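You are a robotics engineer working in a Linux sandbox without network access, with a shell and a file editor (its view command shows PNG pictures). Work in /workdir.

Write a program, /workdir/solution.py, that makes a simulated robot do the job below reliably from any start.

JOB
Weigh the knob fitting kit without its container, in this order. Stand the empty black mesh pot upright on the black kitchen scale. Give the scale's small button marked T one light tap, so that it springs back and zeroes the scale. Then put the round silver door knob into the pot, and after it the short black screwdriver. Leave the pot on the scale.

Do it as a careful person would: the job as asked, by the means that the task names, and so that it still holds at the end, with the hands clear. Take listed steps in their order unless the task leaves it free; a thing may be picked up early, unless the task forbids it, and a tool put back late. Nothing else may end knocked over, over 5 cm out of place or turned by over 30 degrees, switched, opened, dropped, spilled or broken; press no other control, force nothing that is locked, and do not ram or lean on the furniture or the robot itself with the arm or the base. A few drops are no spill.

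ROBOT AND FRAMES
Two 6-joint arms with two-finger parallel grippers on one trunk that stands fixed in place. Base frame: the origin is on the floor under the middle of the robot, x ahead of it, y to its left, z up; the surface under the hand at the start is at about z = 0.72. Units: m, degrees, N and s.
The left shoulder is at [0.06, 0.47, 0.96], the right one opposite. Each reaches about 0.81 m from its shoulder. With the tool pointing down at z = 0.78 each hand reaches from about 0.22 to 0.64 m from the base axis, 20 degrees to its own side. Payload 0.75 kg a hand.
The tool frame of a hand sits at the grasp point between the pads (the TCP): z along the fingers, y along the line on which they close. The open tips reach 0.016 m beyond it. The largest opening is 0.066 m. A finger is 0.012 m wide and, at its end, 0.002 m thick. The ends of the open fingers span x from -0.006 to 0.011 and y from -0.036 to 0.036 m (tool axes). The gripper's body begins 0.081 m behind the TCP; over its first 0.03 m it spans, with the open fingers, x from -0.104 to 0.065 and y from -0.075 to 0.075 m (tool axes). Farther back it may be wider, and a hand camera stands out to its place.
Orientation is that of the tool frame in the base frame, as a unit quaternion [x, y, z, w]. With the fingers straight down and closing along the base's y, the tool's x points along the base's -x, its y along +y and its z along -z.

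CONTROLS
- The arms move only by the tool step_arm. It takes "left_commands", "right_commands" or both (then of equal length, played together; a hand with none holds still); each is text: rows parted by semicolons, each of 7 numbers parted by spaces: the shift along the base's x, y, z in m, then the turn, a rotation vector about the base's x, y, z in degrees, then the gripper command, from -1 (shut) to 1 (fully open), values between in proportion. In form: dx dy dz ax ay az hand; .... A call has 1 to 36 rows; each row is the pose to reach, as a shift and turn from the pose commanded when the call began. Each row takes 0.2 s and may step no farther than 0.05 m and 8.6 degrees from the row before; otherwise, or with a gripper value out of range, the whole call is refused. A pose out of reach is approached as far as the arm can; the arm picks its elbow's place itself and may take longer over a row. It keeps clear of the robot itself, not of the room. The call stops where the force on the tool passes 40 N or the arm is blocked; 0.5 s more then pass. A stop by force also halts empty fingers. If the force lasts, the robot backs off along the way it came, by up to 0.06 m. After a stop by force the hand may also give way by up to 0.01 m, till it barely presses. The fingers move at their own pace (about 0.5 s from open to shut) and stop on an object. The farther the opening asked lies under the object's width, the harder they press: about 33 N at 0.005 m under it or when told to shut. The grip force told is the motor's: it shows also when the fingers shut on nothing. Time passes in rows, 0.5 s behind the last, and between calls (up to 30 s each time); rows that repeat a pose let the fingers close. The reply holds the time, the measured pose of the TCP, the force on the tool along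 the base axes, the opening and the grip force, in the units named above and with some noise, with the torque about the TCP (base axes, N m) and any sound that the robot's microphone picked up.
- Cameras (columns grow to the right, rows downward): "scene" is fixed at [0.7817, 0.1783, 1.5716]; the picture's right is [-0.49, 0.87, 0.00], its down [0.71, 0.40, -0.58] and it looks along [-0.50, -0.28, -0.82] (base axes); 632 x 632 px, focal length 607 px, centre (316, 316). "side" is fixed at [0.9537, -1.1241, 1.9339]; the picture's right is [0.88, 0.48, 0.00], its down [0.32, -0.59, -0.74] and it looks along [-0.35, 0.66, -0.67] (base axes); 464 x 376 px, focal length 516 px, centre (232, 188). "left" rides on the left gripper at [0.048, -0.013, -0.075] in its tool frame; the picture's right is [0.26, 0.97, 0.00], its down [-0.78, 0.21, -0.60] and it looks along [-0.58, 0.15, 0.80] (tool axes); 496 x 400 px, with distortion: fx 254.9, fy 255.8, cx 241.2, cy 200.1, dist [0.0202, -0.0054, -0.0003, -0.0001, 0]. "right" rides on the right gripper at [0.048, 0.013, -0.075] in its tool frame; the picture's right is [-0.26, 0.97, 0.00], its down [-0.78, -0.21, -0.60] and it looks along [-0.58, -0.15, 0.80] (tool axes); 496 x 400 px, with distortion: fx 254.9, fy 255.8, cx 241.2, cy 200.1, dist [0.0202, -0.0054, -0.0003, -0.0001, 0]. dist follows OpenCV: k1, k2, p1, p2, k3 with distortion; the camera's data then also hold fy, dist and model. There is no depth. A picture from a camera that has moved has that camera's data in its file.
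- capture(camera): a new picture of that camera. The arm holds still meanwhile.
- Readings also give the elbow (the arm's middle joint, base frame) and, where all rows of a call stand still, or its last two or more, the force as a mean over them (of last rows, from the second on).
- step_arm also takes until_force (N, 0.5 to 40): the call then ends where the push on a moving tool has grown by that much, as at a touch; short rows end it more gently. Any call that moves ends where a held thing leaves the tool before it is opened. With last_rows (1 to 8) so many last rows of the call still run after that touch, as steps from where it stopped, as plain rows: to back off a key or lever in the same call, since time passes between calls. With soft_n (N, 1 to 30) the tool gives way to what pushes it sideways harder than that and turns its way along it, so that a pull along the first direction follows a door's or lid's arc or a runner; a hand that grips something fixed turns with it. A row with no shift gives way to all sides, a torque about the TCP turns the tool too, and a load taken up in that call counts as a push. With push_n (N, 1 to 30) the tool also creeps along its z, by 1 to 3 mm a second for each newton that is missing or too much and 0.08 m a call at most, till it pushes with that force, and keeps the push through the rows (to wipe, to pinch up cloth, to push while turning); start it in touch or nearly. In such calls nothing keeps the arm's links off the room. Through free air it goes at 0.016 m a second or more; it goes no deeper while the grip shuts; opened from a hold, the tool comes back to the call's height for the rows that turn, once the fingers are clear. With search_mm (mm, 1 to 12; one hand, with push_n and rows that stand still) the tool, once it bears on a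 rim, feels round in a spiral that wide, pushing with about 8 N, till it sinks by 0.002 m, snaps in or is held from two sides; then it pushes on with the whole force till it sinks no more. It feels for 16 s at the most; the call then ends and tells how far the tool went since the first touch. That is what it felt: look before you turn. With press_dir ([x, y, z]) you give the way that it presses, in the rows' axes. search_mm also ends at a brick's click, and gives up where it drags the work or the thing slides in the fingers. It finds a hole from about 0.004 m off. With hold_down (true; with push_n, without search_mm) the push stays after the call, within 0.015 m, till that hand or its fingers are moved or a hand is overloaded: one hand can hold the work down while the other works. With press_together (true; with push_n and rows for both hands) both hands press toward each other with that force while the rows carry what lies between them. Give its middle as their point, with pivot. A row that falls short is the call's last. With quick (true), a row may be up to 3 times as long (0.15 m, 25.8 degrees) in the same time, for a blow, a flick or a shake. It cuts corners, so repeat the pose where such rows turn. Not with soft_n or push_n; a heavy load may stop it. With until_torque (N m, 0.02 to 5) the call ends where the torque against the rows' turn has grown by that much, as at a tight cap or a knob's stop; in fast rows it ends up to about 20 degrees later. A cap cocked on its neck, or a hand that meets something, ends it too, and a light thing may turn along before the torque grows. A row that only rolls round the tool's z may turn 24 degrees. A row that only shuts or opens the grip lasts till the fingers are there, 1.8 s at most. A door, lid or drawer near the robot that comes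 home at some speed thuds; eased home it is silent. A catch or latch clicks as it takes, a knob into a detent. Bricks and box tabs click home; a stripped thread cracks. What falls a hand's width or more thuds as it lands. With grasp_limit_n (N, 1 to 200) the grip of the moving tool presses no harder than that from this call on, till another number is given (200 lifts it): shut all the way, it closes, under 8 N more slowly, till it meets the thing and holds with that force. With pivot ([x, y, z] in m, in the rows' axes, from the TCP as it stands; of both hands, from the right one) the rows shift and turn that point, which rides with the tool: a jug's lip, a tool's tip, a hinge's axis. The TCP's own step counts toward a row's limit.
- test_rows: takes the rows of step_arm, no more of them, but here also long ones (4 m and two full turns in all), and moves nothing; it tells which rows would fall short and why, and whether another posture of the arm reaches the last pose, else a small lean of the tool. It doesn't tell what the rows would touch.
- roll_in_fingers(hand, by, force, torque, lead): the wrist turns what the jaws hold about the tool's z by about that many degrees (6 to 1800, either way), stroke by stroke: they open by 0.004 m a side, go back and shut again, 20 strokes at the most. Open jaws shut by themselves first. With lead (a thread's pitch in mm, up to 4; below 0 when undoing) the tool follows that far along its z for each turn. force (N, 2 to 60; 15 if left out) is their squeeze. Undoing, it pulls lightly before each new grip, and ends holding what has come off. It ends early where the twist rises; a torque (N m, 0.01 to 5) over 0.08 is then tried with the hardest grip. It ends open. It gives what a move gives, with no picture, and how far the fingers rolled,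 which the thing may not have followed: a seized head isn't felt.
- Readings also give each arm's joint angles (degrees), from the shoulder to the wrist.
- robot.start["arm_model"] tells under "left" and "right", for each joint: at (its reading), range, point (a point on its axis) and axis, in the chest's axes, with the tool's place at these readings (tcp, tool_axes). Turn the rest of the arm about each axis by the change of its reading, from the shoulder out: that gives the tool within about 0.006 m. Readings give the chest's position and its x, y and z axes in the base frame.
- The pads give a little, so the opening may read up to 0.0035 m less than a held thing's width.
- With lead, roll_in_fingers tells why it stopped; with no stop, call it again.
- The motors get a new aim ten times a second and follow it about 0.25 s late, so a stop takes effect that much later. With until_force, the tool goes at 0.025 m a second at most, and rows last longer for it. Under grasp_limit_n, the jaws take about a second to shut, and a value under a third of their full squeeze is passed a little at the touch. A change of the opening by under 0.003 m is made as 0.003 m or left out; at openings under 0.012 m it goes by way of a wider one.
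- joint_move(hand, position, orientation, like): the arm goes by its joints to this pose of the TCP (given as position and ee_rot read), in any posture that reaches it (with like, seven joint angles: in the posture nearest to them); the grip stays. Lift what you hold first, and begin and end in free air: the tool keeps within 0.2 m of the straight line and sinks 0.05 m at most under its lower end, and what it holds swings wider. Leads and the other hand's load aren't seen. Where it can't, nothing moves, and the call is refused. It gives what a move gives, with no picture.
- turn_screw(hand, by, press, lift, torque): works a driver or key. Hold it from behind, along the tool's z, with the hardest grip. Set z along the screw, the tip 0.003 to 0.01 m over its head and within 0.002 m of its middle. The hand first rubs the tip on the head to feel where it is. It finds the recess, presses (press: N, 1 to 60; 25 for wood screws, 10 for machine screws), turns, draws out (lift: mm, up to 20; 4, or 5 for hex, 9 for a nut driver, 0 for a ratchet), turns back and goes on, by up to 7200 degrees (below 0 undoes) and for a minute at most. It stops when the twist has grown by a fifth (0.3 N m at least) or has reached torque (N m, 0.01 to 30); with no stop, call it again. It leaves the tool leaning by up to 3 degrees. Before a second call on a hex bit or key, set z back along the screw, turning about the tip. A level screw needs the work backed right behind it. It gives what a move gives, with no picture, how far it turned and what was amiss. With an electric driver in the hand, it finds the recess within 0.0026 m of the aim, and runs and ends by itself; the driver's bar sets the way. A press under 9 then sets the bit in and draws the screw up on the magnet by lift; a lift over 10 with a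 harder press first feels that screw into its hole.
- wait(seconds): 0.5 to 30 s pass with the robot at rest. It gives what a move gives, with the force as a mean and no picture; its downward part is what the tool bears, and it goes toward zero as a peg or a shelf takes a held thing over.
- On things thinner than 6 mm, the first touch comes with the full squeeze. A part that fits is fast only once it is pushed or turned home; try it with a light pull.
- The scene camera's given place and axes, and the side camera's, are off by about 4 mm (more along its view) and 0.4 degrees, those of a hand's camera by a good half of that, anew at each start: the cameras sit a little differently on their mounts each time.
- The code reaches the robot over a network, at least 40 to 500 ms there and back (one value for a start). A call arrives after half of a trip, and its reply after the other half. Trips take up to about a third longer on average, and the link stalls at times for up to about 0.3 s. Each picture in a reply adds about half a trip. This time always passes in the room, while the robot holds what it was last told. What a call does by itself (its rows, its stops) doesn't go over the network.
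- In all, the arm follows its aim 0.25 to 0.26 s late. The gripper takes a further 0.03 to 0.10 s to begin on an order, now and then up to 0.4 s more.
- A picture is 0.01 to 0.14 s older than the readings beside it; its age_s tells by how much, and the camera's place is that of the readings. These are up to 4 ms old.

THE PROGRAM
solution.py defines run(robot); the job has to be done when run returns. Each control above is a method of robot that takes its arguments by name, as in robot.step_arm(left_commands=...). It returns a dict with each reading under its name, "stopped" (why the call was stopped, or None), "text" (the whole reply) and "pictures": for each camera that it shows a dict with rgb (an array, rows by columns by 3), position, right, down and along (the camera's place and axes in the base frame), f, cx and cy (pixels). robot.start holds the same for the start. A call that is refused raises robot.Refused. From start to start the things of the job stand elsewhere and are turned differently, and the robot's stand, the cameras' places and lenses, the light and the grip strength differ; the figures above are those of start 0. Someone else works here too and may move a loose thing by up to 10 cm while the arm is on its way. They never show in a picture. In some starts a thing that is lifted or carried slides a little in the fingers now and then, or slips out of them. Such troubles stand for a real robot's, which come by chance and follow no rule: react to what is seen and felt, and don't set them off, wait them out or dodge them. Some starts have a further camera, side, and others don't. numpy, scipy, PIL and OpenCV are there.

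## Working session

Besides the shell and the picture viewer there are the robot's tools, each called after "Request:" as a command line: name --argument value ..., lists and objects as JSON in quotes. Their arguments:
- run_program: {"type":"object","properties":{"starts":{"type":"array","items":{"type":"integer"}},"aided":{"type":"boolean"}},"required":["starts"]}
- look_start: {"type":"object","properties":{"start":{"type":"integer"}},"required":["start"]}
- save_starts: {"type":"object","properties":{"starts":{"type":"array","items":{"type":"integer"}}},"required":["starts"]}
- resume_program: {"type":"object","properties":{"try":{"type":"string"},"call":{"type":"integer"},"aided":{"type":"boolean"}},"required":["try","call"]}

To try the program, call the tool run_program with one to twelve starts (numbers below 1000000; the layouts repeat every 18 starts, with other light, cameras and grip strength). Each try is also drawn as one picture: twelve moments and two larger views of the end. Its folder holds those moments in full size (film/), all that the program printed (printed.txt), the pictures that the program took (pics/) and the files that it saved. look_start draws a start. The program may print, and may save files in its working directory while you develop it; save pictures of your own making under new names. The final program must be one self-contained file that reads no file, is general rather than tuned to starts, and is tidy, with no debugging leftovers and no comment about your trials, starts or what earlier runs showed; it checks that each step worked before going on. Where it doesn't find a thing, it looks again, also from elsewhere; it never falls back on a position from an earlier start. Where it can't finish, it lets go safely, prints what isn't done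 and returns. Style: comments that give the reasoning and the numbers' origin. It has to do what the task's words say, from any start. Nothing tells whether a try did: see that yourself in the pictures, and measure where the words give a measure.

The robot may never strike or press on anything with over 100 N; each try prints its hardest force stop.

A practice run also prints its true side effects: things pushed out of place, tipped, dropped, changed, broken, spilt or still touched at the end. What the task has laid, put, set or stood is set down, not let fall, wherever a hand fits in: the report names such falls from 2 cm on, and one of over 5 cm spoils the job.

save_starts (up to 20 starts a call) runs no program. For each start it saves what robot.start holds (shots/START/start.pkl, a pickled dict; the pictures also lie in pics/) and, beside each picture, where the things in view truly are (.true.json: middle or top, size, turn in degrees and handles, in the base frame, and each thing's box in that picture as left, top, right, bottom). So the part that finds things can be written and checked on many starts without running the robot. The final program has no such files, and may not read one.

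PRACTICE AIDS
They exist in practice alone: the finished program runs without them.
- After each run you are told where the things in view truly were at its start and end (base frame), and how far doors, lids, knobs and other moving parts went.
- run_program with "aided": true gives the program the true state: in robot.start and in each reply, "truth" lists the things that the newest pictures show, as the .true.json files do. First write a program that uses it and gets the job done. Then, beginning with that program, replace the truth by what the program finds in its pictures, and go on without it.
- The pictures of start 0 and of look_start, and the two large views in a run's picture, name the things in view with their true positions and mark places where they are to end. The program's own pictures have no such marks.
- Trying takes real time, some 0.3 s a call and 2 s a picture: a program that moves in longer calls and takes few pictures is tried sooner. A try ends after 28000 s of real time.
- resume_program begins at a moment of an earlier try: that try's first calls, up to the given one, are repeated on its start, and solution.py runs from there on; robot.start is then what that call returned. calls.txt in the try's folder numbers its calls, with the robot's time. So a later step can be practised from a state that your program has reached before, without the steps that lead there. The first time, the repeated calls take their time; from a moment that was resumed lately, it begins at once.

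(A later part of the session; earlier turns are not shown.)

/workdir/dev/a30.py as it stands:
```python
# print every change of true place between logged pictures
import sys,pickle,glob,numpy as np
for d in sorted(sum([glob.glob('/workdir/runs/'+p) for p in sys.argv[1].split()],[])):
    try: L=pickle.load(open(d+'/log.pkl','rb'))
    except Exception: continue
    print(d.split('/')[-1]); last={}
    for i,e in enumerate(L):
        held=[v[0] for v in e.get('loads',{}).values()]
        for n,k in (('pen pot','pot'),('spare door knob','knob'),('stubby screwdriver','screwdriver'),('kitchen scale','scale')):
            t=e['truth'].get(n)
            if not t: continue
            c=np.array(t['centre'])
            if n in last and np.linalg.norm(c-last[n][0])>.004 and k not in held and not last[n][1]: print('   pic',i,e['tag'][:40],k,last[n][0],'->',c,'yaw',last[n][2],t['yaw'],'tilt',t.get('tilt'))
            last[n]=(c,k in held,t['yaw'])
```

Request:
run_program --starts '[2,3,5,7,8,10]' --aided true

```text
start 2: the program ran to its end; ended at 315 s after 172 calls; force stops 0; side effects: none; picture: runs/024_start2/film.png
truly, at the start (base frame, m): pen pot middle [0.391, -0.299, 0.769], turned -30.0 degrees; kitchen scale pan top [0.468, -0.1, 0.738], turned -90.0 degrees; kitchen scale tare button middle [0.364, -0.155, 0.739], slid to -0.0 (shut 0.0, open 0.002); spare door knob middle [0.396, 0.099, 0.734], turned -78.0 degrees; stubby screwdriver middle [0.498, 0.168, 0.736], turned -100.0 degrees; kitchen scale middle [0.45, -0.1, 0.729], turned -90.0 degrees
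truly, at the end (base frame, m): pen pot middle [0.458, -0.083, 0.787], turned -60.0 degrees; kitchen scale pan top [0.468, -0.1, 0.738], turned -90.0 degrees; kitchen scale tare button middle [0.364, -0.155, 0.739], slid to -0.0 (shut 0.0, open 0.002); spare door knob middle [0.467, -0.095, 0.756], turned -39.0 degrees; stubby screwdriver middle [0.453, -0.081, 0.778], turned 105.0 degrees; cordless screwdriver middle [0.66, 0.386, 0.741], turned 8.0 degrees; screwdriver battery middle [0.671, 0.31, 0.741], turned 8.0 degrees; kitchen scale middle [0.45, -0.1, 0.729], turned -90.0 degrees; sponge middle [0.45, 0.74, 0.736]
truly, parts that move: kitchen scale tare button slides from 0 (shut) to 2 (open) mm: -0 at the start, -0 to -0 on the way, -0 at the end; screwdriver bit holder turns from 0 (shut) to 360 (open) degrees: 0 at the start, 0 to 0 on the way, 0 at the end; screwdriver reverse button slides from 0 (shut) to 3 (open) mm: -0 at the start, -0 to -0 on the way, -0 at the end; screwdriver forward button slides from 0 (shut) to 3 (open) mm: -0 at the start, -0 to -0 on the way, -0 at the end

start 3: the program ran to its end; ended at 355 s after 184 calls; force stops 0; side effects: none; picture: runs/024_start3/film.png
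truly, at the start (base frame, m): pen pot middle [0.445, -0.189, 0.769], turned -102.0 degrees; kitchen scale pan top [0.468, 0.0, 0.738], turned -90.0 degrees; kitchen scale tare button middle [0.364, -0.055, 0.739], slid to -0.0 (shut 0.0, open 0.002); spare door knob middle [0.361, 0.203, 0.734], turned 148.0 degrees; stubby screwdriver middle [0.416, 0.304, 0.736], turned -123.0 degrees; kitchen scale middle [0.45, 0.0, 0.729], turned -90.0 degrees; left door panel middle [0.746, -0.125, 0.78], turned 1.0 degrees
truly, at the end (base frame, m): pen pot middle [0.479, -0.004, 0.787], turned -139.0 degrees; kitchen scale pan top [0.468, 0.0, 0.738], turned -90.0 degrees; kitchen scale tare button middle [0.364, -0.055, 0.739], slid to -0.0 (shut 0.0, open 0.002); spare door knob middle [0.481, -0.009, 0.756], turned -173.0 degrees; stubby screwdriver middle [0.482, -0.003, 0.78], turned 75.0 degrees; screwdriver reverse button middle [0.657, 0.508, 0.763], slid to -0.0 (shut 0.0, open 0.003); screwdriver battery middle [0.671, 0.41, 0.741], turned 8.0 degrees; cordless screwdriver middle [0.661, 0.486, 0.741], turned 8.0 degrees; left door release clip middle [0.772, -0.515, 0.812], turned to -0.0 degrees (shut 0.0, open 16.0)
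truly, parts that move: kitchen scale tare button slides from 0 (shut) to 2 (open) mm: -0 at the start, -0 to -0 on the way, -0 at the end; screwdriver reverse button slides from 0 (shut) to 3 (open) mm: -0 at the start, -0 to -0 on the way, -0 at the end; screwdriver bit holder turns from 0 (shut) to 360 (open) degrees: 0 at the start, 0 to 0 on the way, 0 at the end; left door release clip turns from 0 (shut) to 16 (open) degrees: -0 at the start, -0 to -0 on the way, -0 at the end; screwdriver forward button slides from 0 (shut) to 3 (open) mm: -0 at the start, -0 to -0 on the way, -0 at the end

start 5: the program ran to its end; ended at 556 s after 237 calls; force stops 0; side effects: none; picture: runs/024_start5/film.png
truly, at the start (base frame, m): pen pot middle [0.564, -0.327, 0.769], turned 130.0 degrees; kitchen scale pan top [0.518, -0.05, 0.738], turned -90.0 degrees; kitchen scale tare button middle [0.414, -0.105, 0.739], slid to -0.0 (shut 0.0, open 0.002); spare door knob middle [0.517, 0.239, 0.734], turned 33.0 degrees; stubby screwdriver middle [0.571, 0.125, 0.736], turned 72.0 degrees; kitchen scale middle [0.5, -0.05, 0.729], turned -90.0 degrees
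truly, at the end (base frame, m): pen pot middle [0.509, -0.026, 0.787], turned -164.0 degrees; kitchen scale pan top [0.518, -0.05, 0.738], turned -90.0 degrees; kitchen scale tare button middle [0.414, -0.105, 0.739], slid to -0.0 (shut 0.0, open 0.002); spare door knob middle [0.52, -0.035, 0.756], turned -34.0 degrees; stubby screwdriver middle [0.507, -0.027, 0.777], turned 174.0 degrees; cordless screwdriver middle [0.711, 0.436, 0.741], turned 8.0 degrees; screwdriver battery middle [0.721, 0.36, 0.741], turned 8.0 degrees
truly, parts that move: kitchen scale tare button slides from 0 (shut) to 2 (open) mm: -0 at the start, -0 to -0 on the way, -0 at the end; screwdriver reverse button slides from 0 (shut) to 3 (open) mm: -0 at the start, -0 to -0 on the way, -0 at the end; screwdriver forward button slides from 0 (shut) to 3 (open) mm: -0 at the start, -0 to -0 on the way, -0 at the end; left door release clip turns from 0 (shut) to 16 (open) degrees: -0 at the start, -0 to -0 on the way, -0 at the end; screwdriver bit holder turns from 0 (shut) to 360 (open) degrees: 0 at the start, 0 to 0 on the way, 0 at the end

start 7: the program ran to its end; ended at 353 s after 195 calls; force stops 0; side effects: none; picture: runs/024_start7/film.png
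truly, at the start (base frame, m): pen pot middle [0.367, -0.243, 0.769], turned -23.0 degrees; kitchen scale pan top [0.418, -0.05, 0.738], turned -90.0 degrees; kitchen scale tare button middle [0.314, -0.105, 0.739], slid to -0.0 (shut 0.0, open 0.002); spare door knob middle [0.315, 0.226, 0.734], turned 78.0 degrees; stubby screwdriver middle [0.442, 0.267, 0.736], turned 166.0 degrees; kitchen scale middle [0.4, -0.05, 0.729], turned -90.0 degrees; left door panel middle [0.696, -0.175, 0.78], turned 1.0 degrees; padded batten middle [0.7, 0.095, 0.743], turned -91.0 degrees
truly, at the end (base frame, m): pen pot middle [0.422, -0.052, 0.787], turned -41.0 degrees; kitchen scale pan top [0.418, -0.05, 0.738], turned -90.0 degrees; kitchen scale tare button middle [0.314, -0.105, 0.739], slid to -0.0 (shut 0.0, open 0.002); spare door knob middle [0.427, -0.058, 0.756], turned 61.0 degrees; stubby screwdriver middle [0.421, -0.051, 0.778], turned 172.0 degrees; cordless screwdriver middle [0.61, 0.436, 0.741], turned 8.0 degrees; screwdriver battery middle [0.621, 0.36, 0.741], turned 8.0 degrees; left door release clip middle [0.721, -0.566, 0.812], turned to -0.0 degrees (shut 0.0, open 16.0); padded batten middle [0.7, -0.265, 0.743], turned -89.0 degrees; kitchen scale middle [0.4, -0.05, 0.729], turned -90.0 degrees; left door panel middle [0.696, -0.175, 0.78], turned 0.0 degrees
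truly, parts that move: kitchen scale tare button slides from 0 (shut) to 2 (open) mm: -0 at the start, -0 to -0 on the way, -0 at the end; left door release clip turns from 0 (shut) to 16 (open) degrees: -0 at the start, -0 to -0 on the way, -0 at the end; screwdriver reverse button slides from 0 (shut) to 3 (open) mm: -0 at the start, -0 to -0 on the way, -0 at the end; screwdriver forward button slides from 0 (shut) to 3 (open) mm: -0 at the start, -0 to -0 on the way, -0 at the end; screwdriver bit holder turns from 0 (shut) to 360 (open) degrees: 0 at the start, 0 to 0 on the way, 0 at the end

start 8: the program ran to its end; ended at 301 s after 116 calls; force stops 0; side effects: pot tipped; picture: runs/024_start8/film.png
truly, at the start (base frame, m): pen pot middle [0.497, -0.346, 0.769], turned 95.0 degrees; kitchen scale pan top [0.468, -0.05, 0.738], turned -90.0 degrees; kitchen scale tare button middle [0.364, -0.105, 0.739], slid to -0.0 (shut 0.0, open 0.002); spare door knob middle [0.398, 0.166, 0.734], turned 4.0 degrees; stubby screwdriver middle [0.484, 0.237, 0.736], turned 112.0 degrees; kitchen scale middle [0.45, -0.05, 0.729], turned -90.0 degrees; left door panel middle [0.746, -0.175, 0.78], turned 1.0 degrees
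truly, at the end (base frame, m): pen pot middle [0.37, -0.198, 0.76], turned 89.0 degrees; kitchen scale pan top [0.468, -0.05, 0.738], turned -90.0 degrees; kitchen scale tare button middle [0.364, -0.105, 0.739], slid to -0.0 (shut 0.0, open 0.002); spare door knob middle [0.398, 0.166, 0.734], turned 4.0 degrees; stubby screwdriver middle [0.484, 0.237, 0.736], turned 112.0 degrees; screwdriver reverse button middle [0.657, 0.458, 0.763], slid to -0.0 (shut 0.0, open 0.003); screwdriver forward button middle [0.654, 0.48, 0.763], slid to -0.0 (shut 0.0, open 0.003); cordless screwdriver middle [0.661, 0.436, 0.741], turned 8.0 degrees; screwdriver battery middle [0.671, 0.36, 0.741], turned 8.0 degrees; screwdriver bit holder middle [0.647, 0.53, 0.741], turned to 0.0 degrees (shut 0.0, open 360.0); kitchen scale middle [0.45, -0.05, 0.729], turned -90.0 degrees
truly, parts that move: kitchen scale tare button slides from 0 (shut) to 2 (open) mm: -0 at the start, -0 to -0 on the way, -0 at the end; screwdriver bit holder turns from 0 (shut) to 360 (open) degrees: 0 at the start, 0 to 0 on the way, 0 at the end; screwdriver reverse button slides from 0 (shut) to 3 (open) mm: -0 at the start, -0 to -0 on the way, -0 at the end; screwdriver forward button slides from 0 (shut) to 3 (open) mm: -0 at the start, -0 to -0 on the way, -0 at the end; left door release clip turns from 0 (shut) to 16 (open) degrees: -0 at the start, -0 to -0 on the way, -0 at the end
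Not done: standing the pot on the scale, zeroing the scale, putting the knob in, putting the screwdriver in (the pot is nowhere to be seen).

start 10: the program ran to its end; ended at 312 s after 149 calls; force stops 0; side effects: none; picture: runs/024_start10/film.png
truly, at the start (base frame, m): pen pot middle [0.487, -0.345, 0.769], turned 76.0 degrees; kitchen scale pan top [0.468, -0.05, 0.738], turned -90.0 degrees; kitchen scale tare button middle [0.364, -0.105, 0.739], slid to -0.0 (shut 0.0, open 0.002); spare door knob middle [0.346, 0.167, 0.734], turned -121.0 degrees; stubby screwdriver middle [0.495, 0.099, 0.736], turned 42.0 degrees; kitchen scale middle [0.45, -0.05, 0.729], turned -90.0 degrees; padded batten middle [0.75, -0.265, 0.743], turned -89.0 degrees; left door release clip middle [0.772, -0.565, 0.812], turned to -0.0 degrees (shut 0.0, open 16.0)
truly, at the end (base frame, m): pen pot middle [0.457, -0.029, 0.787], turned 52.0 degrees; kitchen scale pan top [0.468, -0.05, 0.738], turned -90.0 degrees; kitchen scale tare button middle [0.364, -0.105, 0.739], slid to -0.0 (shut 0.0, open 0.002); spare door knob middle [0.469, -0.045, 0.756], turned -112.0 degrees; stubby screwdriver middle [0.378, 0.063, 0.735], turned -84.0 degrees; screwdriver reverse button middle [0.657, 0.458, 0.763], slid to -0.0 (shut 0.0, open 0.003); screwdriver forward button middle [0.654, 0.48, 0.763], slid to -0.0 (shut 0.0, open 0.003); cordless screwdriver middle [0.661, 0.436, 0.741], turned 8.0 degrees; screwdriver battery middle [0.671, 0.36, 0.741], turned 8.0 degrees; kitchen scale middle [0.45, -0.05, 0.729], turned -90.0 degrees
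truly, parts that move: kitchen scale tare button slides from 0 (shut) to 2 (open) mm: -0 at the start, -0 to -0 on the way, -0 at the end; left door release clip turns from 0 (shut) to 16 (open) degrees: -0 at the start, -0 to -0 on the way, -0 at the end; screwdriver reverse button slides from 0 (shut) to 3 (open) mm: -0 at the start, -0 to -0 on the way, -0 at the end; screwdriver forward button slides from 0 (shut) to 3 (open) mm: -0 at the start, -0 to -0 on the way, -0 at the end; screwdriver bit holder turns from 0 (shut) to 360 (open) degrees: 0 at the start, 0 to 0 on the way, 0 at the end
```

```bash
cd /workdir && for s in 10 7 5; do echo "== $s"; grep "FAULT\|SETBACK\|STALL\|SOUND\|plan_grasp\|plan_pinch\|plan_drop\|same_read\|NONE\|grip 0.0" runs/024_start$s/o.txt | cut -c1-125 | sed 's/  */ /g'; done; python3 dev/a30.py '024_*' | grep -v "knob" | cut -c1-140
```

```text
== 10
 27 75.7 plan_pinch lean 10 width 3.0 
 29 79.3 sight NONE pot s0.08 v0.73 [ 67.5 -30.9 3.5] a0 tilt0 [close_in] 
 31 83.1 sight NONE pot s0.11 v1.00 [ 80.7 -25. 0. ] a0 tilt0 [close_in] 
 33 87.0 plan_pinch lean 10 width 3.0 
 42 99.2 grip 0.0 -> 3.6 miss [ 0.3 0.3 -0.7] 
 45 104.1 FAULT pot 0.025650101087031443 0.4864621670135255 0.0
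 47 106.9 grip 0.0 -> 0.0 miss [-0.5 0.1 -1. ] 
 47 106.9 SETBACK the pot slipped out of the hand
 49 110.3 sight NONE pot s0.02 v0.58 [109.1 47.3 16.9] a0 tilt0 [inspect] (0.5s)
 51 115.0 sight NONE pot s0.01 v0.83 [112. 73. 17.6] a0 tilt0 [inspect] (0.6s)
 53 121.5 sight NONE pot s0.18 v0.53 [ -2.6 243.1 18. ] a0 tilt0 [inspect] (0.6s)
 58 139.0 plan_pinch lean 10 width 3.0 
 67 151.0 grip 0.0 -> 3.0 miss [ 0.9 -0.9 -0.7] 
 91 186.5 SOUND tap click
101 219.8 plan_grasp lean 6 width 15.8 (0.7s)
110 232.7 grip 0.0 -> 14.3 miss [-0.2 -0.9 -1. ] 
111 233.8 plan_drop tip-knob None lean 24 fall 45 
127 256.0 same_reading False 
132 274.0 plan_grasp lean 20 width 34.3 
141 290.3 grip 0.0 -> 34.4 miss [-0.2 -0.8 -0.8] 
142 291.6 plan_drop tip-knob [-11.7 48.1] lean 54 fall 32 
144 295.1 FAULT screwdriver 0.09967451204824622 0.05283188118412541 4.659766322919764
145 296.5 SOUND put_in thud
146 297.9 grip 0.0 -> 0.0 miss [ 1.1 -0.8 0.5] 
146 297.9 SETBACK the screwdriver slipped out of the hand
148 304.3 same_reading False 
== 7
 27 68.4 plan_pinch lean 0 width 3.0 
 36 77.7 grip 0.0 -> 4.0 miss [-0. 0.7 0.2] 
 39 81.0 FAULT pot 0.024181875672841822 0.20076204836921455 0.0
 41 83.1 grip 0.0 -> 0.0 miss [-0.5 -0. 0.3] 
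 41 83.1 SETBACK the pot slipped out of the hand
 43 86.3 sight NONE pot s0.03 v0.69 [111.3 39.7 18.5] a0 tilt0 [inspect] (0.6s)
 45 90.3 sight NONE pot s0.15 v1.00 [ 2.5 236. 17.1] a0 tilt0 [inspect] (0.6s)
 47 96.2 sight NONE pot s0.23 v0.56 [ 18.7 236.4 18.7] a0 tilt0 [inspect] (0.6s)
 52 112.8 plan_pinch lean 0 width 3.0 
 61 122.3 grip 0.0 -> 4.0 miss [-0.6 0.3 -0.2] 
 85 150.4 SOUND tap click
 95 180.3 plan_grasp lean 0 width 15.8 (0.7s)
104 190.4 grip 0.0 -> 14.2 miss [0.1 0. 0.1] 
105 191.4 plan_drop tip-knob None lean 21 fall 43 
116 203.8 sight NONE pot s0.28 v0.41 [ -6. -16.2 -0.4] a0 tilt0 [undisturbed] 
117 206.0 SETBACK the knob didn't get into the pot
120 217.9 plan_drop tip-knob None lean 21 fall 43 
133 241.6 same_reading False 
138 257.7 plan_grasp lean 8 width 34.3 
140 262.0 sight NONE screwdriver s-0.00 v0.61 [ 7.3 67.5 3.4] a20 tilt65 [close_in] 
142 265.9 sight NONE screwdriver s0.00 v1.00 [11.8 70.6 -0.1] a9 tilt64 [close_in] 
144 269.9 plan_grasp lean 8 width 34.3 
153 280.8 grip 0.0 -> 32.2 miss [ 1.5 0.4 -0.6] 
154 281.7 plan_drop tip-knob [-5.7 27.1] lean 57 fall 28 
156 284.5 FAULT screwdriver 0.10212837989058363 0.04633955167955875 1.8613293822561017
157 285.6 SOUND put_in thud
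158 286.8 grip 0.0 -> 0.0 miss [ 0.6 -0.5 0.8] 
158 286.8 SETBACK the screwdriver slipped out of the hand
160 290.4 same_reading True 
165 306.3 plan_grasp lean 16 width 34.3 
176 319.0 grip 0.0 -> 34.2 miss [-0.5 -0.3 -1.7] 
177 319.9 plan_drop tip-knob [-15. 10.1] lean 57 fall 28 
194 346.2 same_reading False 
== 5
 27 78.5 plan_pinch lean 20 width 3.0 
 36 92.0 grip 0.0 -> 3.4 miss [ 0.6 0. -0.2] 
 38 95.5 SETBACK the right arm stopped in row 3 (right hand): the held thing left the tool; the commanded pose is now the me
 42 103.5 sight NONE pot s0.00 v1.00 [-61.3 286.7 18.4] a0 tilt0 [inspect] (0.6s)
 44 108.5 sight NONE pot s0.01 v0.71 [ 61.4 216.5 17.9] a0 tilt0 [inspect] (0.6s)
 46 115.1 sight NONE pot s0.26 v0.49 [-42.3 395.1 17.5] a0 tilt0 [inspect] (0.6s)
 51 133.9 plan_pinch lean 20 width 3.0 
 53 138.2 sight NONE pot s0.12 v0.57 [-39.2 -59.5 2.7] a0 tilt0 [close_in] 
 55 142.6 sight NONE pot s0.11 v1.00 [-25.2 -49.8 -0.3] a0 tilt0 [close_in] 
 57 146.7 plan_pinch lean 20 width 3.0 
 66 160.4 grip 0.0 -> 2.9 miss [-0.4 0.4 -1.8] 
 89 196.2 SOUND tap click
 98 227.8 plan_grasp lean 24 width 15.8 (0.8s)
107 244.2 grip 0.0 -> 13.8 miss [ 0.7 -0.9 -1.1] 
108 245.6 plan_drop tip-knob None lean 36 fall 51 
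123 269.7 same_reading False 
128 288.0 plan_grasp lean 18 width 34.3 
137 306.1 grip 0.0 -> 34.0 miss [ 0.3 0.1 -0.1] 
138 307.4 plan_drop tip-knob [-30.9 15.6] lean 57 fall 31 
140 311.3 FAULT screwdriver 0.10439461418192211 0.010239089907525756 9.131618570128804
141 313.0 SOUND put_in thud
142 314.6 grip 0.0 -> 0.0 miss [-0.5 3. -3. ] 
142 314.6 SETBACK the screwdriver slipped out of the hand
144 321.9 same_reading True 
149 340.2 plan_grasp lean 20 width 34.3 
156 355.9 sight NONE screwdriver s0.36 v1.00 [ 3.8 -1.9 7.7] a3 tilt154 [close_in] (0.6s)
159 367.1 plan_grasp lean 20 width 34.3 
166 382.8 sight NONE screwdriver s0.37 v1.00 [2.7 0.8 2.4] a3 tilt154 [close_in] 
169 393.9 plan_grasp lean 20 width 34.3 
176 410.2 sight NONE screwdriver s0.39 v1.00 [2.4 0.9 1.8] a3 tilt154 [close_in] 
180 422.5 plan_grasp lean 20 width 34.3 
190 442.8 lower STALL 
190 442.8 SETBACK the fingers met something over the screwdriver
196 456.2 same_reading True 
202 475.8 plan_grasp lean 20 width 34.3 
214 499.9 grip 0.0 -> 35.4 miss [-0.2 0.4 1.7] 
215 501.2 plan_drop tip-knob [-36.4 17.9] lean 57 fall 35 
236 548.0 same_reading False 
024_start10
   pic 11 close_in<take<stand_pot pot [ 0.487 -0.345  0.769] -> [ 0.43  -0.325  0.769] yaw 76.0 78.0 tilt 0
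   pic 15 inspect<pot_stands pot [ 0.43  -0.325  0.769] -> [ 0.45  -0.207  0.769] yaw 78.0 88.0 tilt 0
   pic 37 inspect<weigh<weight_added screwdriver [0.495 0.099 0.736] -> [0.378 0.063 0.735] yaw 42.0 -84.0 tilt 169
024_start2
   pic 12 inspect<pot_stands pot [ 0.391 -0.299  0.769] -> [ 0.427 -0.158  0.787] yaw -30.0 -30.0 tilt 0
   pic 32 inspect<weigh<weight_added screwdriver [0.498 0.168 0.736] -> [0.508 0.196 0.733] yaw -100.0 176.0 tilt 114
024_start3
   pic 12 inspect<pot_stands pot [ 0.445 -0.189  0.769] -> [ 0.459 -0.164  0.769] yaw -102.0 -98.0 tilt 0
   pic 29 inspect<weigh<weight_added pot [0.476 0.002 0.787] -> [ 0.479 -0.001  0.787] yaw -140.0 -139.0 tilt 0
   pic 33 close_in<take<put_in screwdriver [0.416 0.304 0.736] -> [0.454 0.35  0.736] yaw -123.0 -131.0 tilt 0
   pic 37 inspect<weigh<weight_added screwdriver [0.454 0.35  0.736] -> [0.404 0.531 0.734] yaw -131.0 115.0 tilt 100
024_start5
   pic 12 inspect<pot_stands pot [ 0.564 -0.327  0.769] -> [ 0.547 -0.354  0.769] yaw 130.0 -173.0 tilt 0
   pic 18 close_in<take<stand_pot pot [ 0.547 -0.354  0.769] -> [ 0.586 -0.305  0.769] yaw -173.0 -174.0 tilt 0
   pic 37 inspect<weigh<weight_added screwdriver [0.571 0.125 0.736] -> [0.619 0.237 0.73 ] yaw 72.0 125.0 tilt 154
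024_start7
   pic 12 inspect<pot_stands pot [ 0.367 -0.243  0.769] -> [ 0.385 -0.203  0.769] yaw -23.0 -22.0 tilt 0
   pic 34 close_in<take<put_in screwdriver [0.442 0.267 0.736] -> [0.44  0.214 0.736] yaw 166.0 156.0 tilt 65
   pic 38 inspect<weigh<weight_added screwdriver [0.44  0.214 0.736] -> [0.517 0.164 0.73 ] yaw 156.0 -49.0 tilt 154
024_start8
   pic 12 inspect<pot_stands pot [ 0.497 -0.346  0.769] -> [ 0.37  -0.198  0.76 ] yaw 95.0 89.0 tilt 90
```

```bash
cd /workdir && ls && wc -l src/* && cat dev/mk.sh
```

```text
__pycache__
dev
old
pics
runs
shots
solution.py
src
start0
  118 src/a_geometry.py
  184 src/b_views.py
  222 src/c_things.py
  162 src/d_find.py
  181 src/e_arm.py
   84 src/f_calib.py
  222 src/g_plan.py
  399 src/h_job.py
 1572 total
#!/bin/bash
cd /workdir; if [ "$1" = final ]; then cat src/[a-z]_*.py > solution.py; else cat src/[a-z]_*.py dev/tail.py > solution.py; [ -n "$1" ] && echo -e "$1" >> solution.py; fi; python3 -m py_compile solution.py && echo built
```

```bash
cd /workdir && cat src/h_job.py
```

```text
# ---------------------------------------------------------------- the job

# Corners of the part of the bench that the arms can reach.
AREA = (0.22, -0.6), (0.72, 0.6)
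# On the way, hand and load pass 3 cm over the highest thing, which is the pot on the scale.
CLEAR = BENCH + SCALE_HEIGHT + POT_HEIGHT + 0.03
# A hand waits to its own side, out of the other's way and out of the fixed cameras' view of
# the bench. It leans so that its camera shows the middle of the bench past the fingers.
PARK = {"left": (np.array([0.38, 0.37, 0.965]), hand_axes(*np.radians([-75, 45]))),
        "right": (np.array([0.38, -0.40, 0.965]), hand_axes(*np.radians([75, 40])))}
TRIES = 6


def best_places(views, thing, least, dropped_at=None):
    """The three likeliest places of a thing on the bench in these views."""
    searches = [(thing, *AREA)]
    if thing is KNOB and dropped_at is not None:
        # On its side it rolls in a circle 9 cm across, and is too plain to be told from other things elsewhere.
        searches.append((FALLEN_KNOB, dropped_at[:2] - 0.12, dropped_at[:2] + 0.12))
    sightings = [sighting for view in views for terms in searches for sighting in search(view, *terms)
                 if sighting.score > least and (thing is SCALE or not over_scale(view.scale, sighting.place[:3]))]
    places = []
    for sighting in sorted(sightings, key=lambda sighting: -sighting.score):
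        # The fixed cameras differ by up to 2 cm on where a thing is.
        if all(np.linalg.norm(sighting.place[:3] - place[:3]) > 0.025 for place in places):
            places.append(sighting.place)
    return places[:3]


def follow_thing(grasp, old, new):
    """The grasp, shifted and turned as the thing is from its old place to its new one."""
    turn = Rotation.from_rotvec(np.cross(old[3:], new[3:]) * UP).as_matrix()
    return grasp._replace(tips=new[:3] + turn @ (grasp.tips - old[:3]), axes=turn @ grasp.axes)


class Job:
    def __init__(self, robot):
        self.robot = robot
        self.arms = {side: Arm(robot, side) for side in SHOULDER}
        self.fixed_cameras = [name for name in robot.start["pictures"] if name not in SHOULDER]
        self.scale = None     # where the scale was last seen
        self.pot = None       # where the pot was last seen on it
        self.knob = None      # where the knob was last seen in that, from its foot
        self.display = None   # what the scale showed after the last step
        self.checker = self.arms["right"]   # the arm that reads it
        self.alarm = None     # where the waiting hand last missed the pot or the scale
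        self.gripped = {}     # where each thing was last gripped, and so may have fallen
        self.taps = 0

    # ------------------------------------------------------------ moving

    def free_arm(self, point):
        """The nearer of the arms that hold nothing."""
        return min((arm for arm in self.arms.values() if not arm.load),
                   key=lambda arm: np.linalg.norm(point[:3] - SHOULDER[arm.side]))

    def other(self, arm):
        return self.arms["left" if arm.side == "right" else "right"]

    def travel(self, arm, tips, axes, within=0.01):
        """Go up, over everything and down to a pose; the other arm makes way first."""
        self.park(self.other(arm))
        self.go_over(arm, tips, axes)
        arm.settle(within)

    def go_over(self, arm, tips, axes):
        points, floor = hand_points(arm.opening), CLEAR
        if arm.load:
            points = np.concatenate([points, solid_points(arm.load.thing, arm.load.held)])
            if arm.load.thing is POT:
                # The pot is carried low, so that it comes to no harm if it slips.
                floor = BENCH + 0.045

        def raised(tips, axes):
            height = max(tips[2], floor - (points @ axes[2]).min())
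            return pulled_in(arm.side, np.array([*tips[:2], height]), axes, SPARE), axes

        first, last = raised(*arm.goal), raised(tips, axes)
        arm.follow(arm.route(arm.goal, first) + [raised(*pose) for pose in arm.route(first, last)]
                   + arm.route(last, (tips, axes)))

    def park(self, arm):
        if arm.command is None:
            arm.regain(CLEAR + 0.07)
        if not np.array_equal(arm.goal[0], PARK[arm.side][0]):
            arm.opening = 0.0 if arm.load else MAX_OPENING
            self.go_over(arm, *PARK[arm.side])

    # ------------------------------------------------------------ looking

    def look(self, camera):
        picture, arm = self.robot.capture(camera=camera)["pictures"][camera], self.arms.get(camera)
        view = HandView(picture, camera, arm.width, arm.offsets, arm.mount) if arm else View(picture)
        view.scale = self.scale
        return view

    def view_of(self, arm, point, axes, distance):
        """Take an empty hand's camera to where it shows the point from that distance."""
        arm.opening = MAX_OPENING
        self.travel(arm, camera_pose(arm.side, point, axes, distance), axes)
        return self.look(arm.side)

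    def leads(self, thing):
        """Places where a thing may be: first what the fixed cameras show, then what the hands' do."""
        if thing is POT and self.pot is not None:
            yield self.pot
        for arm in self.arms.values():
            self.park(arm)
        gripped = self.gripped.get(thing)
        # Small things fill few pixels of the fixed cameras, so fainter signs are followed up too.
        yield from best_places([self.look(name) for name in self.fixed_cameras], thing, 0.65 * thing.proof, gripped)
        if gripped is not None:
            yield gripped
        for arm in self.arms.values():
            self.park(arm)
            yield from best_places([self.look(arm.side)], thing, thing.proof, gripped)
        # Between them, these views show every part of the bench past the fingers.
        for y, x in itertools.product((0.2, 0.01, 0.38, -0.2, -0.38), (0.45, 0.34)):
            point = np.array([x, y, BENCH])
            view = self.view_of(self.free_arm(point), point, hand_axes(0.0, -0.1), 0.36)
            yield from best_places([view], thing, thing.proof, gripped)

    def calibrate(self):
        """Find the scale, and learn from its looks where each hand truly is for given readings."""
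        for scale in self.leads(SCALE):
            matches = []
            for arm in self.arms.values():
                found = self.study_scale(arm, scale)
                if len(found) < 2:
                    break
                matches += found
            else:
                offsets, scale, misfit = fit_offsets(matches, scale, {side: arm.mount for side, arm in self.arms.items()})
                # A true fit leaves about 0.3 pixels.
                if misfit < 1.0:
                    for arm in self.arms.values():
                        arm.offsets = offsets[arm.side]
                    self.scale = scale
                    return
        raise Setback("the scale is nowhere to be seen")

    def study_scale(self, arm, scale):
        """Fit the camera's mount, and match the scale in two views with the wrist bent differently."""
        self.park(arm)
        arm.grip(MAX_OPENING)
        views, matches = [self.look(arm.side)], []
        heading = bearing(arm.side, scale[:3])
        distance = np.linalg.norm(scale[:2] - SHOULDER[arm.side][:2])
        # How far short of the scale the fingertips are, their height over the bench, the lean and the turn.
        for back, height, lean, turn in ((0.11, 0.205, 0, 0), (0.15, 0.155, 25, 0),
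                                         (0.10, 0.22, 10, 25), (0.10, 0.22, 10, -25)):
            axes = hand_axes(heading + np.radians(turn), np.radians(lean))
            tips = np.array([*scale[:2], BENCH + height]) - max(back, distance - 0.56) * level(heading)
            self.travel(arm, pulled_in(arm.side, tips, axes, SPARE), axes)
            views.append(self.look(arm.side))
            if len(views) > 2:
                arm.mount, support = fit_mount(views)
                matches = [match_scale(view.place(arm.offsets, arm.mount), scale) for view in views[1:]]
                matches = [match for match in matches if match and support > 0.5]
                if len(matches) >= 2:
                    break
        return matches

    def inspect(self):
        """Return what the scale shows; note where it stands, and where the pot stands on it, if it does."""
        arm, display = self.other(self.checker) if self.checker.load else self.checker, None
        for turn, lean in np.radians([(0, 10), (25, 20), (-25, 20)]):
            middle = on_scale(self.scale, np.array([-0.035, 0.0, 0.035]))
            view = self.view_of(arm, middle, hand_axes(bearing(arm.side, middle) + turn, lean), 0.28)
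            scale = sight(view, SCALE, self.scale, 0.01, height=0.003)
            if scale is None:
                scale = next(iter(best_places([view], SCALE, SCALE.proof)), None)
            if scale is None:
                continue
            self.scale = view.scale = scale
            self.pot = sight(view, POT, upright(scale[:3]), SCALE_HALF[0])
            self.knob = None if self.pot is None else knob_in_pot(view, self.pot)
            reading = read_display(view, scale)
            display = display if reading is None else reading
            if display is not None and self.pot is not None:
                break
        if display is None:
            raise Setback("the scale can't be read")
        return display

    def pot_on_pan(self):
        return self.pot is not None and (np.abs((self.pot[:3] - on_scale(self.scale, PAN)) @ scale_frame(self.scale))
                                         < PAN_HALF - POT_RADIUS + 0.003).all()

    def undisturbed(self, arm, within=0.012):
        """Whether the scale, and the pot if it is on it, are still in place: someone may move them at any time.

        The working hand's camera is too near or hidden by its load, so the waiting hand looks.
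        """
        place = self.scale if self.pot is None else self.pot
        # If it raised an alarm before and a close look found nothing moved, its view is of no use.
        if self.alarm is not None and np.linalg.norm(self.alarm - place) < 0.005:
            return True
        view, (tips, axes) = self.look(self.other(arm).side), arm.pose()
        view.hide_fingers(tcp_for(tips, axes), axes, arm.width)
        if arm.load:
            view.hide(solid_points(arm.load.thing, from_hand(arm.load.held, tips, axes)))
        # From this far the camera errs by up to 2 cm, but alike for the scale and the pot.
        view.scale = sight(view, SCALE, self.scale, 0.02)
        seen = view.scale is not None and np.linalg.norm(view.scale[:3] - self.scale[:3]) < 0.025
        if seen and self.pot is not None:
            expected = upright(self.pot[:3] + view.scale[:3] - self.scale[:3])
            pot = sight(view, POT, expected, 0.006, share=0.25)
            seen = pot is not None and np.linalg.norm(pot - expected) < within
        self.alarm = None if seen else place
        return seen

    # ------------------------------------------------------------ taking

    def spot(self):
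        """Where the pot is to stand: in the pan's middle, or as near it as the left arm can fill it well."""
        middle = on_scale(self.scale, PAN)
        toward = (SHOULDER["left"] - middle) * [1, 1, 0]
        return middle + np.clip(np.linalg.norm(toward) - 0.63, 0.0, 0.025) * unit(toward)

    def close_in(self, thing, place):
        """Follow a lead until the open hand hovers over the thing: (arm, grasp, place), or None."""
        for _ in range(5):
            arm = self.free_arm((place[:3] + self.spot()) / 2 if thing is POT else place)
            middle = place[:3] + (POT_HEIGHT / 2 * UP if thing is POT else 0)
            view = self.view_of(arm, middle, hand_axes(bearing(arm.side, middle), 0.1), 0.26)
            seen = sight(view, thing, place, 0.02, share=0.7)
            if seen is None:
                # It may have been moved; what shows at a picture's edge is first looked at squarely.
                place = next(iter(best_places([view], thing, thing.proof, self.gripped.get(thing))), None)
                if place is None:
                    return None
                continue
            place = seen
            grasp = plan_pinch(arm.side, place, self.spot()) if thing is POT else plan_grasp(arm.side, thing, place, self.pot)
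            arm.opening = grasp.opening
            self.travel(arm, grasp.tips + HOVER * UP, grasp.axes, 0.004)
            seen = sight(self.look(arm.side), thing, place, 0.01, height=0.003)
            if seen is not None:
                return arm, follow_thing(grasp, place, seen), seen
        return None

    def take(self, thing):
        """Find a thing and lift it, unless a hand holds it already; returns that arm."""
        for arm in self.arms.values():
            if arm.load and arm.load.thing is thing:
                return arm
        found = next(filter(None, (self.close_in(thing, place) for place in self.leads(thing))), None)
        if found is None:
            raise Setback(f"the {thing.name} is nowhere to be seen")
        arm, grasp, place = found
        arm.follow([(grasp.tips + HOVER * UP, grasp.axes)])
        if not arm.lower(grasp.tips):
            raise Setback(f"the fingers met something over the {thing.name}")
        arm.settle(0.0025)
        self.gripped[thing] = place
        arm.grip(0.0)
        # The pads give by up to 3.5 mm.
        if not max(grasp.width - 0.006, 0.001) < arm.width < grasp.width + 0.005:
            arm.grip(grasp.opening)
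            arm.lift(HOVER)
            raise Setback(f"the fingers missed the {thing.name}")
        arm.load = Load(thing, in_hand(place, grasp.tips, grasp.axes), grasp)
        arm.lift(0.02)
        arm.check_load()
        return arm

    # ------------------------------------------------------------ the steps and their checks

    def stand_pot(self):
        arm = self.take(POT)
        self.pot = None
        _, tips, axes = plan_stand(arm.side, arm.load.held, self.spot())
        self.travel(arm, tips + 0.03 * UP, axes, 0.004)
        if not self.undisturbed(arm):
            raise Setback("the scale has been moved")
        arm.check_load()
        # The goal lies 3 mm low, so that the pot touches down even if the hand ends high.
        arm.lower(tips - 0.003 * UP)
        arm.let_go(arm.load.grasp.opening)
        arm.lift(HOVER)

    def pot_stands(self):
        self.display = self.inspect()
        return self.pot_on_pan() and not shows_zero(self.display)

    def weigh(self):
        """What the scale shows with the pot on its pan. If that has been moved off it, it is stood back."""
        display = self.inspect()
        if not self.pot_on_pan():
            self.stand_pot()
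            self.alarm, display = None, self.inspect()
        if not self.pot_on_pan():
            raise Setback("the pot isn't on the scale's pan")
        return display

    def tap(self):
        """Give the button one short dip of the shut fingers."""
        button = on_scale(self.scale, BUTTON)
        arm = self.free_arm(button)
        # The other hand will fill the pot, so it is the one that has to know best where that stands.
        self.checker = self.other(arm)
        tips, axes = plan_tap(arm.side, button, self.pot)
        arm.opening = 0.0
        over = pulled_in(arm.side, tips + POT_HEIGHT * UP, axes)
        self.travel(arm, over, axes, 0.004)
        ready = arm.lower(tips + 0.009 * UP) and self.undisturbed(arm)
        if ready:
            arm.settle(0.0015)
            # The arm gives 1 mm for 2 N, so 3.5 mm beyond the button's travel are a push of about 7 N.
            depth = BUTTON_TRAVEL + 0.0035 + 0.001 * self.taps
            self.taps += 1
            arm.follow([(tips + height * UP, axes) for height in (0.005, 0.001, -depth / 2, -depth, -depth, 0.006, 0.02)])
        arm.follow(arm.route(arm.goal, (over, axes)))
        if not ready:
            raise Setback("the pot has been moved")

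    def zeroed(self):
        self.display = self.weigh()
        return shows_zero(self.display)

    def put_in(self, thing):
        arm = self.checker = self.take(thing)
        drop = plan_drop(arm.side, thing, arm.load.held, arm.width, self.pot, self.knob)
        if drop is None:
            raise Setback(f"the {thing.name} can't be got into the pot")
        _, tips, axes = drop
        # The load's lowest end enters through the middle of the rim, from 2 cm over it.
        load = solid_points(thing, from_hand(arm.load.held, tips, axes))
        lowest = load[load[:, 2] < load[:, 2].min() + 0.006]
        entry = tips + self.pot[:3] + (POT_HEIGHT + 0.02) * UP - [*lowest[:, :2].mean(axis=0), lowest[:, 2].min()]
        entry = pulled_in(arm.side, entry, axes)
        self.travel(arm, entry, axes, 0.004)
        if not self.undisturbed(arm):
            raise Setback("the pot has been moved")
        arm.check_load()
        # A touch more than 25 mm under the rim is on the pot's floor or on what lies there.
        # The fingers then hide the rim, so the pot's place shows less exactly.
        inside = (arm.lower(tips) or arm.goal[0][2] < entry[2] - 0.045) and self.undisturbed(arm, 0.03)
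        if inside:
            arm.let_go(arm.width + RELEASE)
        arm.follow(arm.route(arm.goal, (entry, axes)))
        if not inside:
            raise Setback(f"the {thing.name} didn't get into the pot")

    def weight_added(self):
        before, self.display = self.display, self.weigh()
        return not any(arm.load for arm in self.arms.values()) and not same_reading(before, self.display)

    def finish(self):
        """Put back what a hand still holds, and take both hands clear."""
        for arm in self.arms.values():
            if arm.load:
                grasp = arm.load.grasp
                self.travel(arm, grasp.tips + HOVER * UP, grasp.axes)
                arm.lower(grasp.tips)
                arm.let_go(grasp.opening)
                arm.lift(HOVER)
            self.park(arm)

    def attempt(self, act, check=None):
        """Act until the check holds; tells what kept it from holding, or None."""
        self.alarm = None
        for again in range(TRIES):
            try:
                for arm in self.arms.values():
                    if arm.command is None:
                        arm.regain(CLEAR + 0.07)
                    if arm.width < 0.001:
                        arm.load = None
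                # An act that was cut short may have done its work all the same.
                if again and check and check():
                    return None
                act()
                if check is None or check():
                    return None
                raise Setback("the scale doesn't show it")
            except (Setback, self.robot.Refused) as setback:
                trouble = str(setback)
        return trouble


def run(robot):
    job = Job(robot)
    steps = [("finding the scale", job.calibrate, None),
             ("standing the pot on the scale", job.stand_pot, job.pot_stands),
             ("zeroing the scale", job.tap, job.zeroed),
             ("putting the knob in", lambda: job.put_in(KNOB), job.weight_added),
             ("putting the screwdriver in", lambda: job.put_in(DRIVER), job.weight_added)]
    for number, (_, act, check) in enumerate(steps):
        trouble = job.attempt(act, check)
        if trouble:
            print(f"Not done: {', '.join(step[0] for step in steps[number:])} ({trouble}).")
            break
    trouble = job.attempt(job.finish)
    if trouble:
        print(f"Not done: taking the hands clear ({trouble}).")
```

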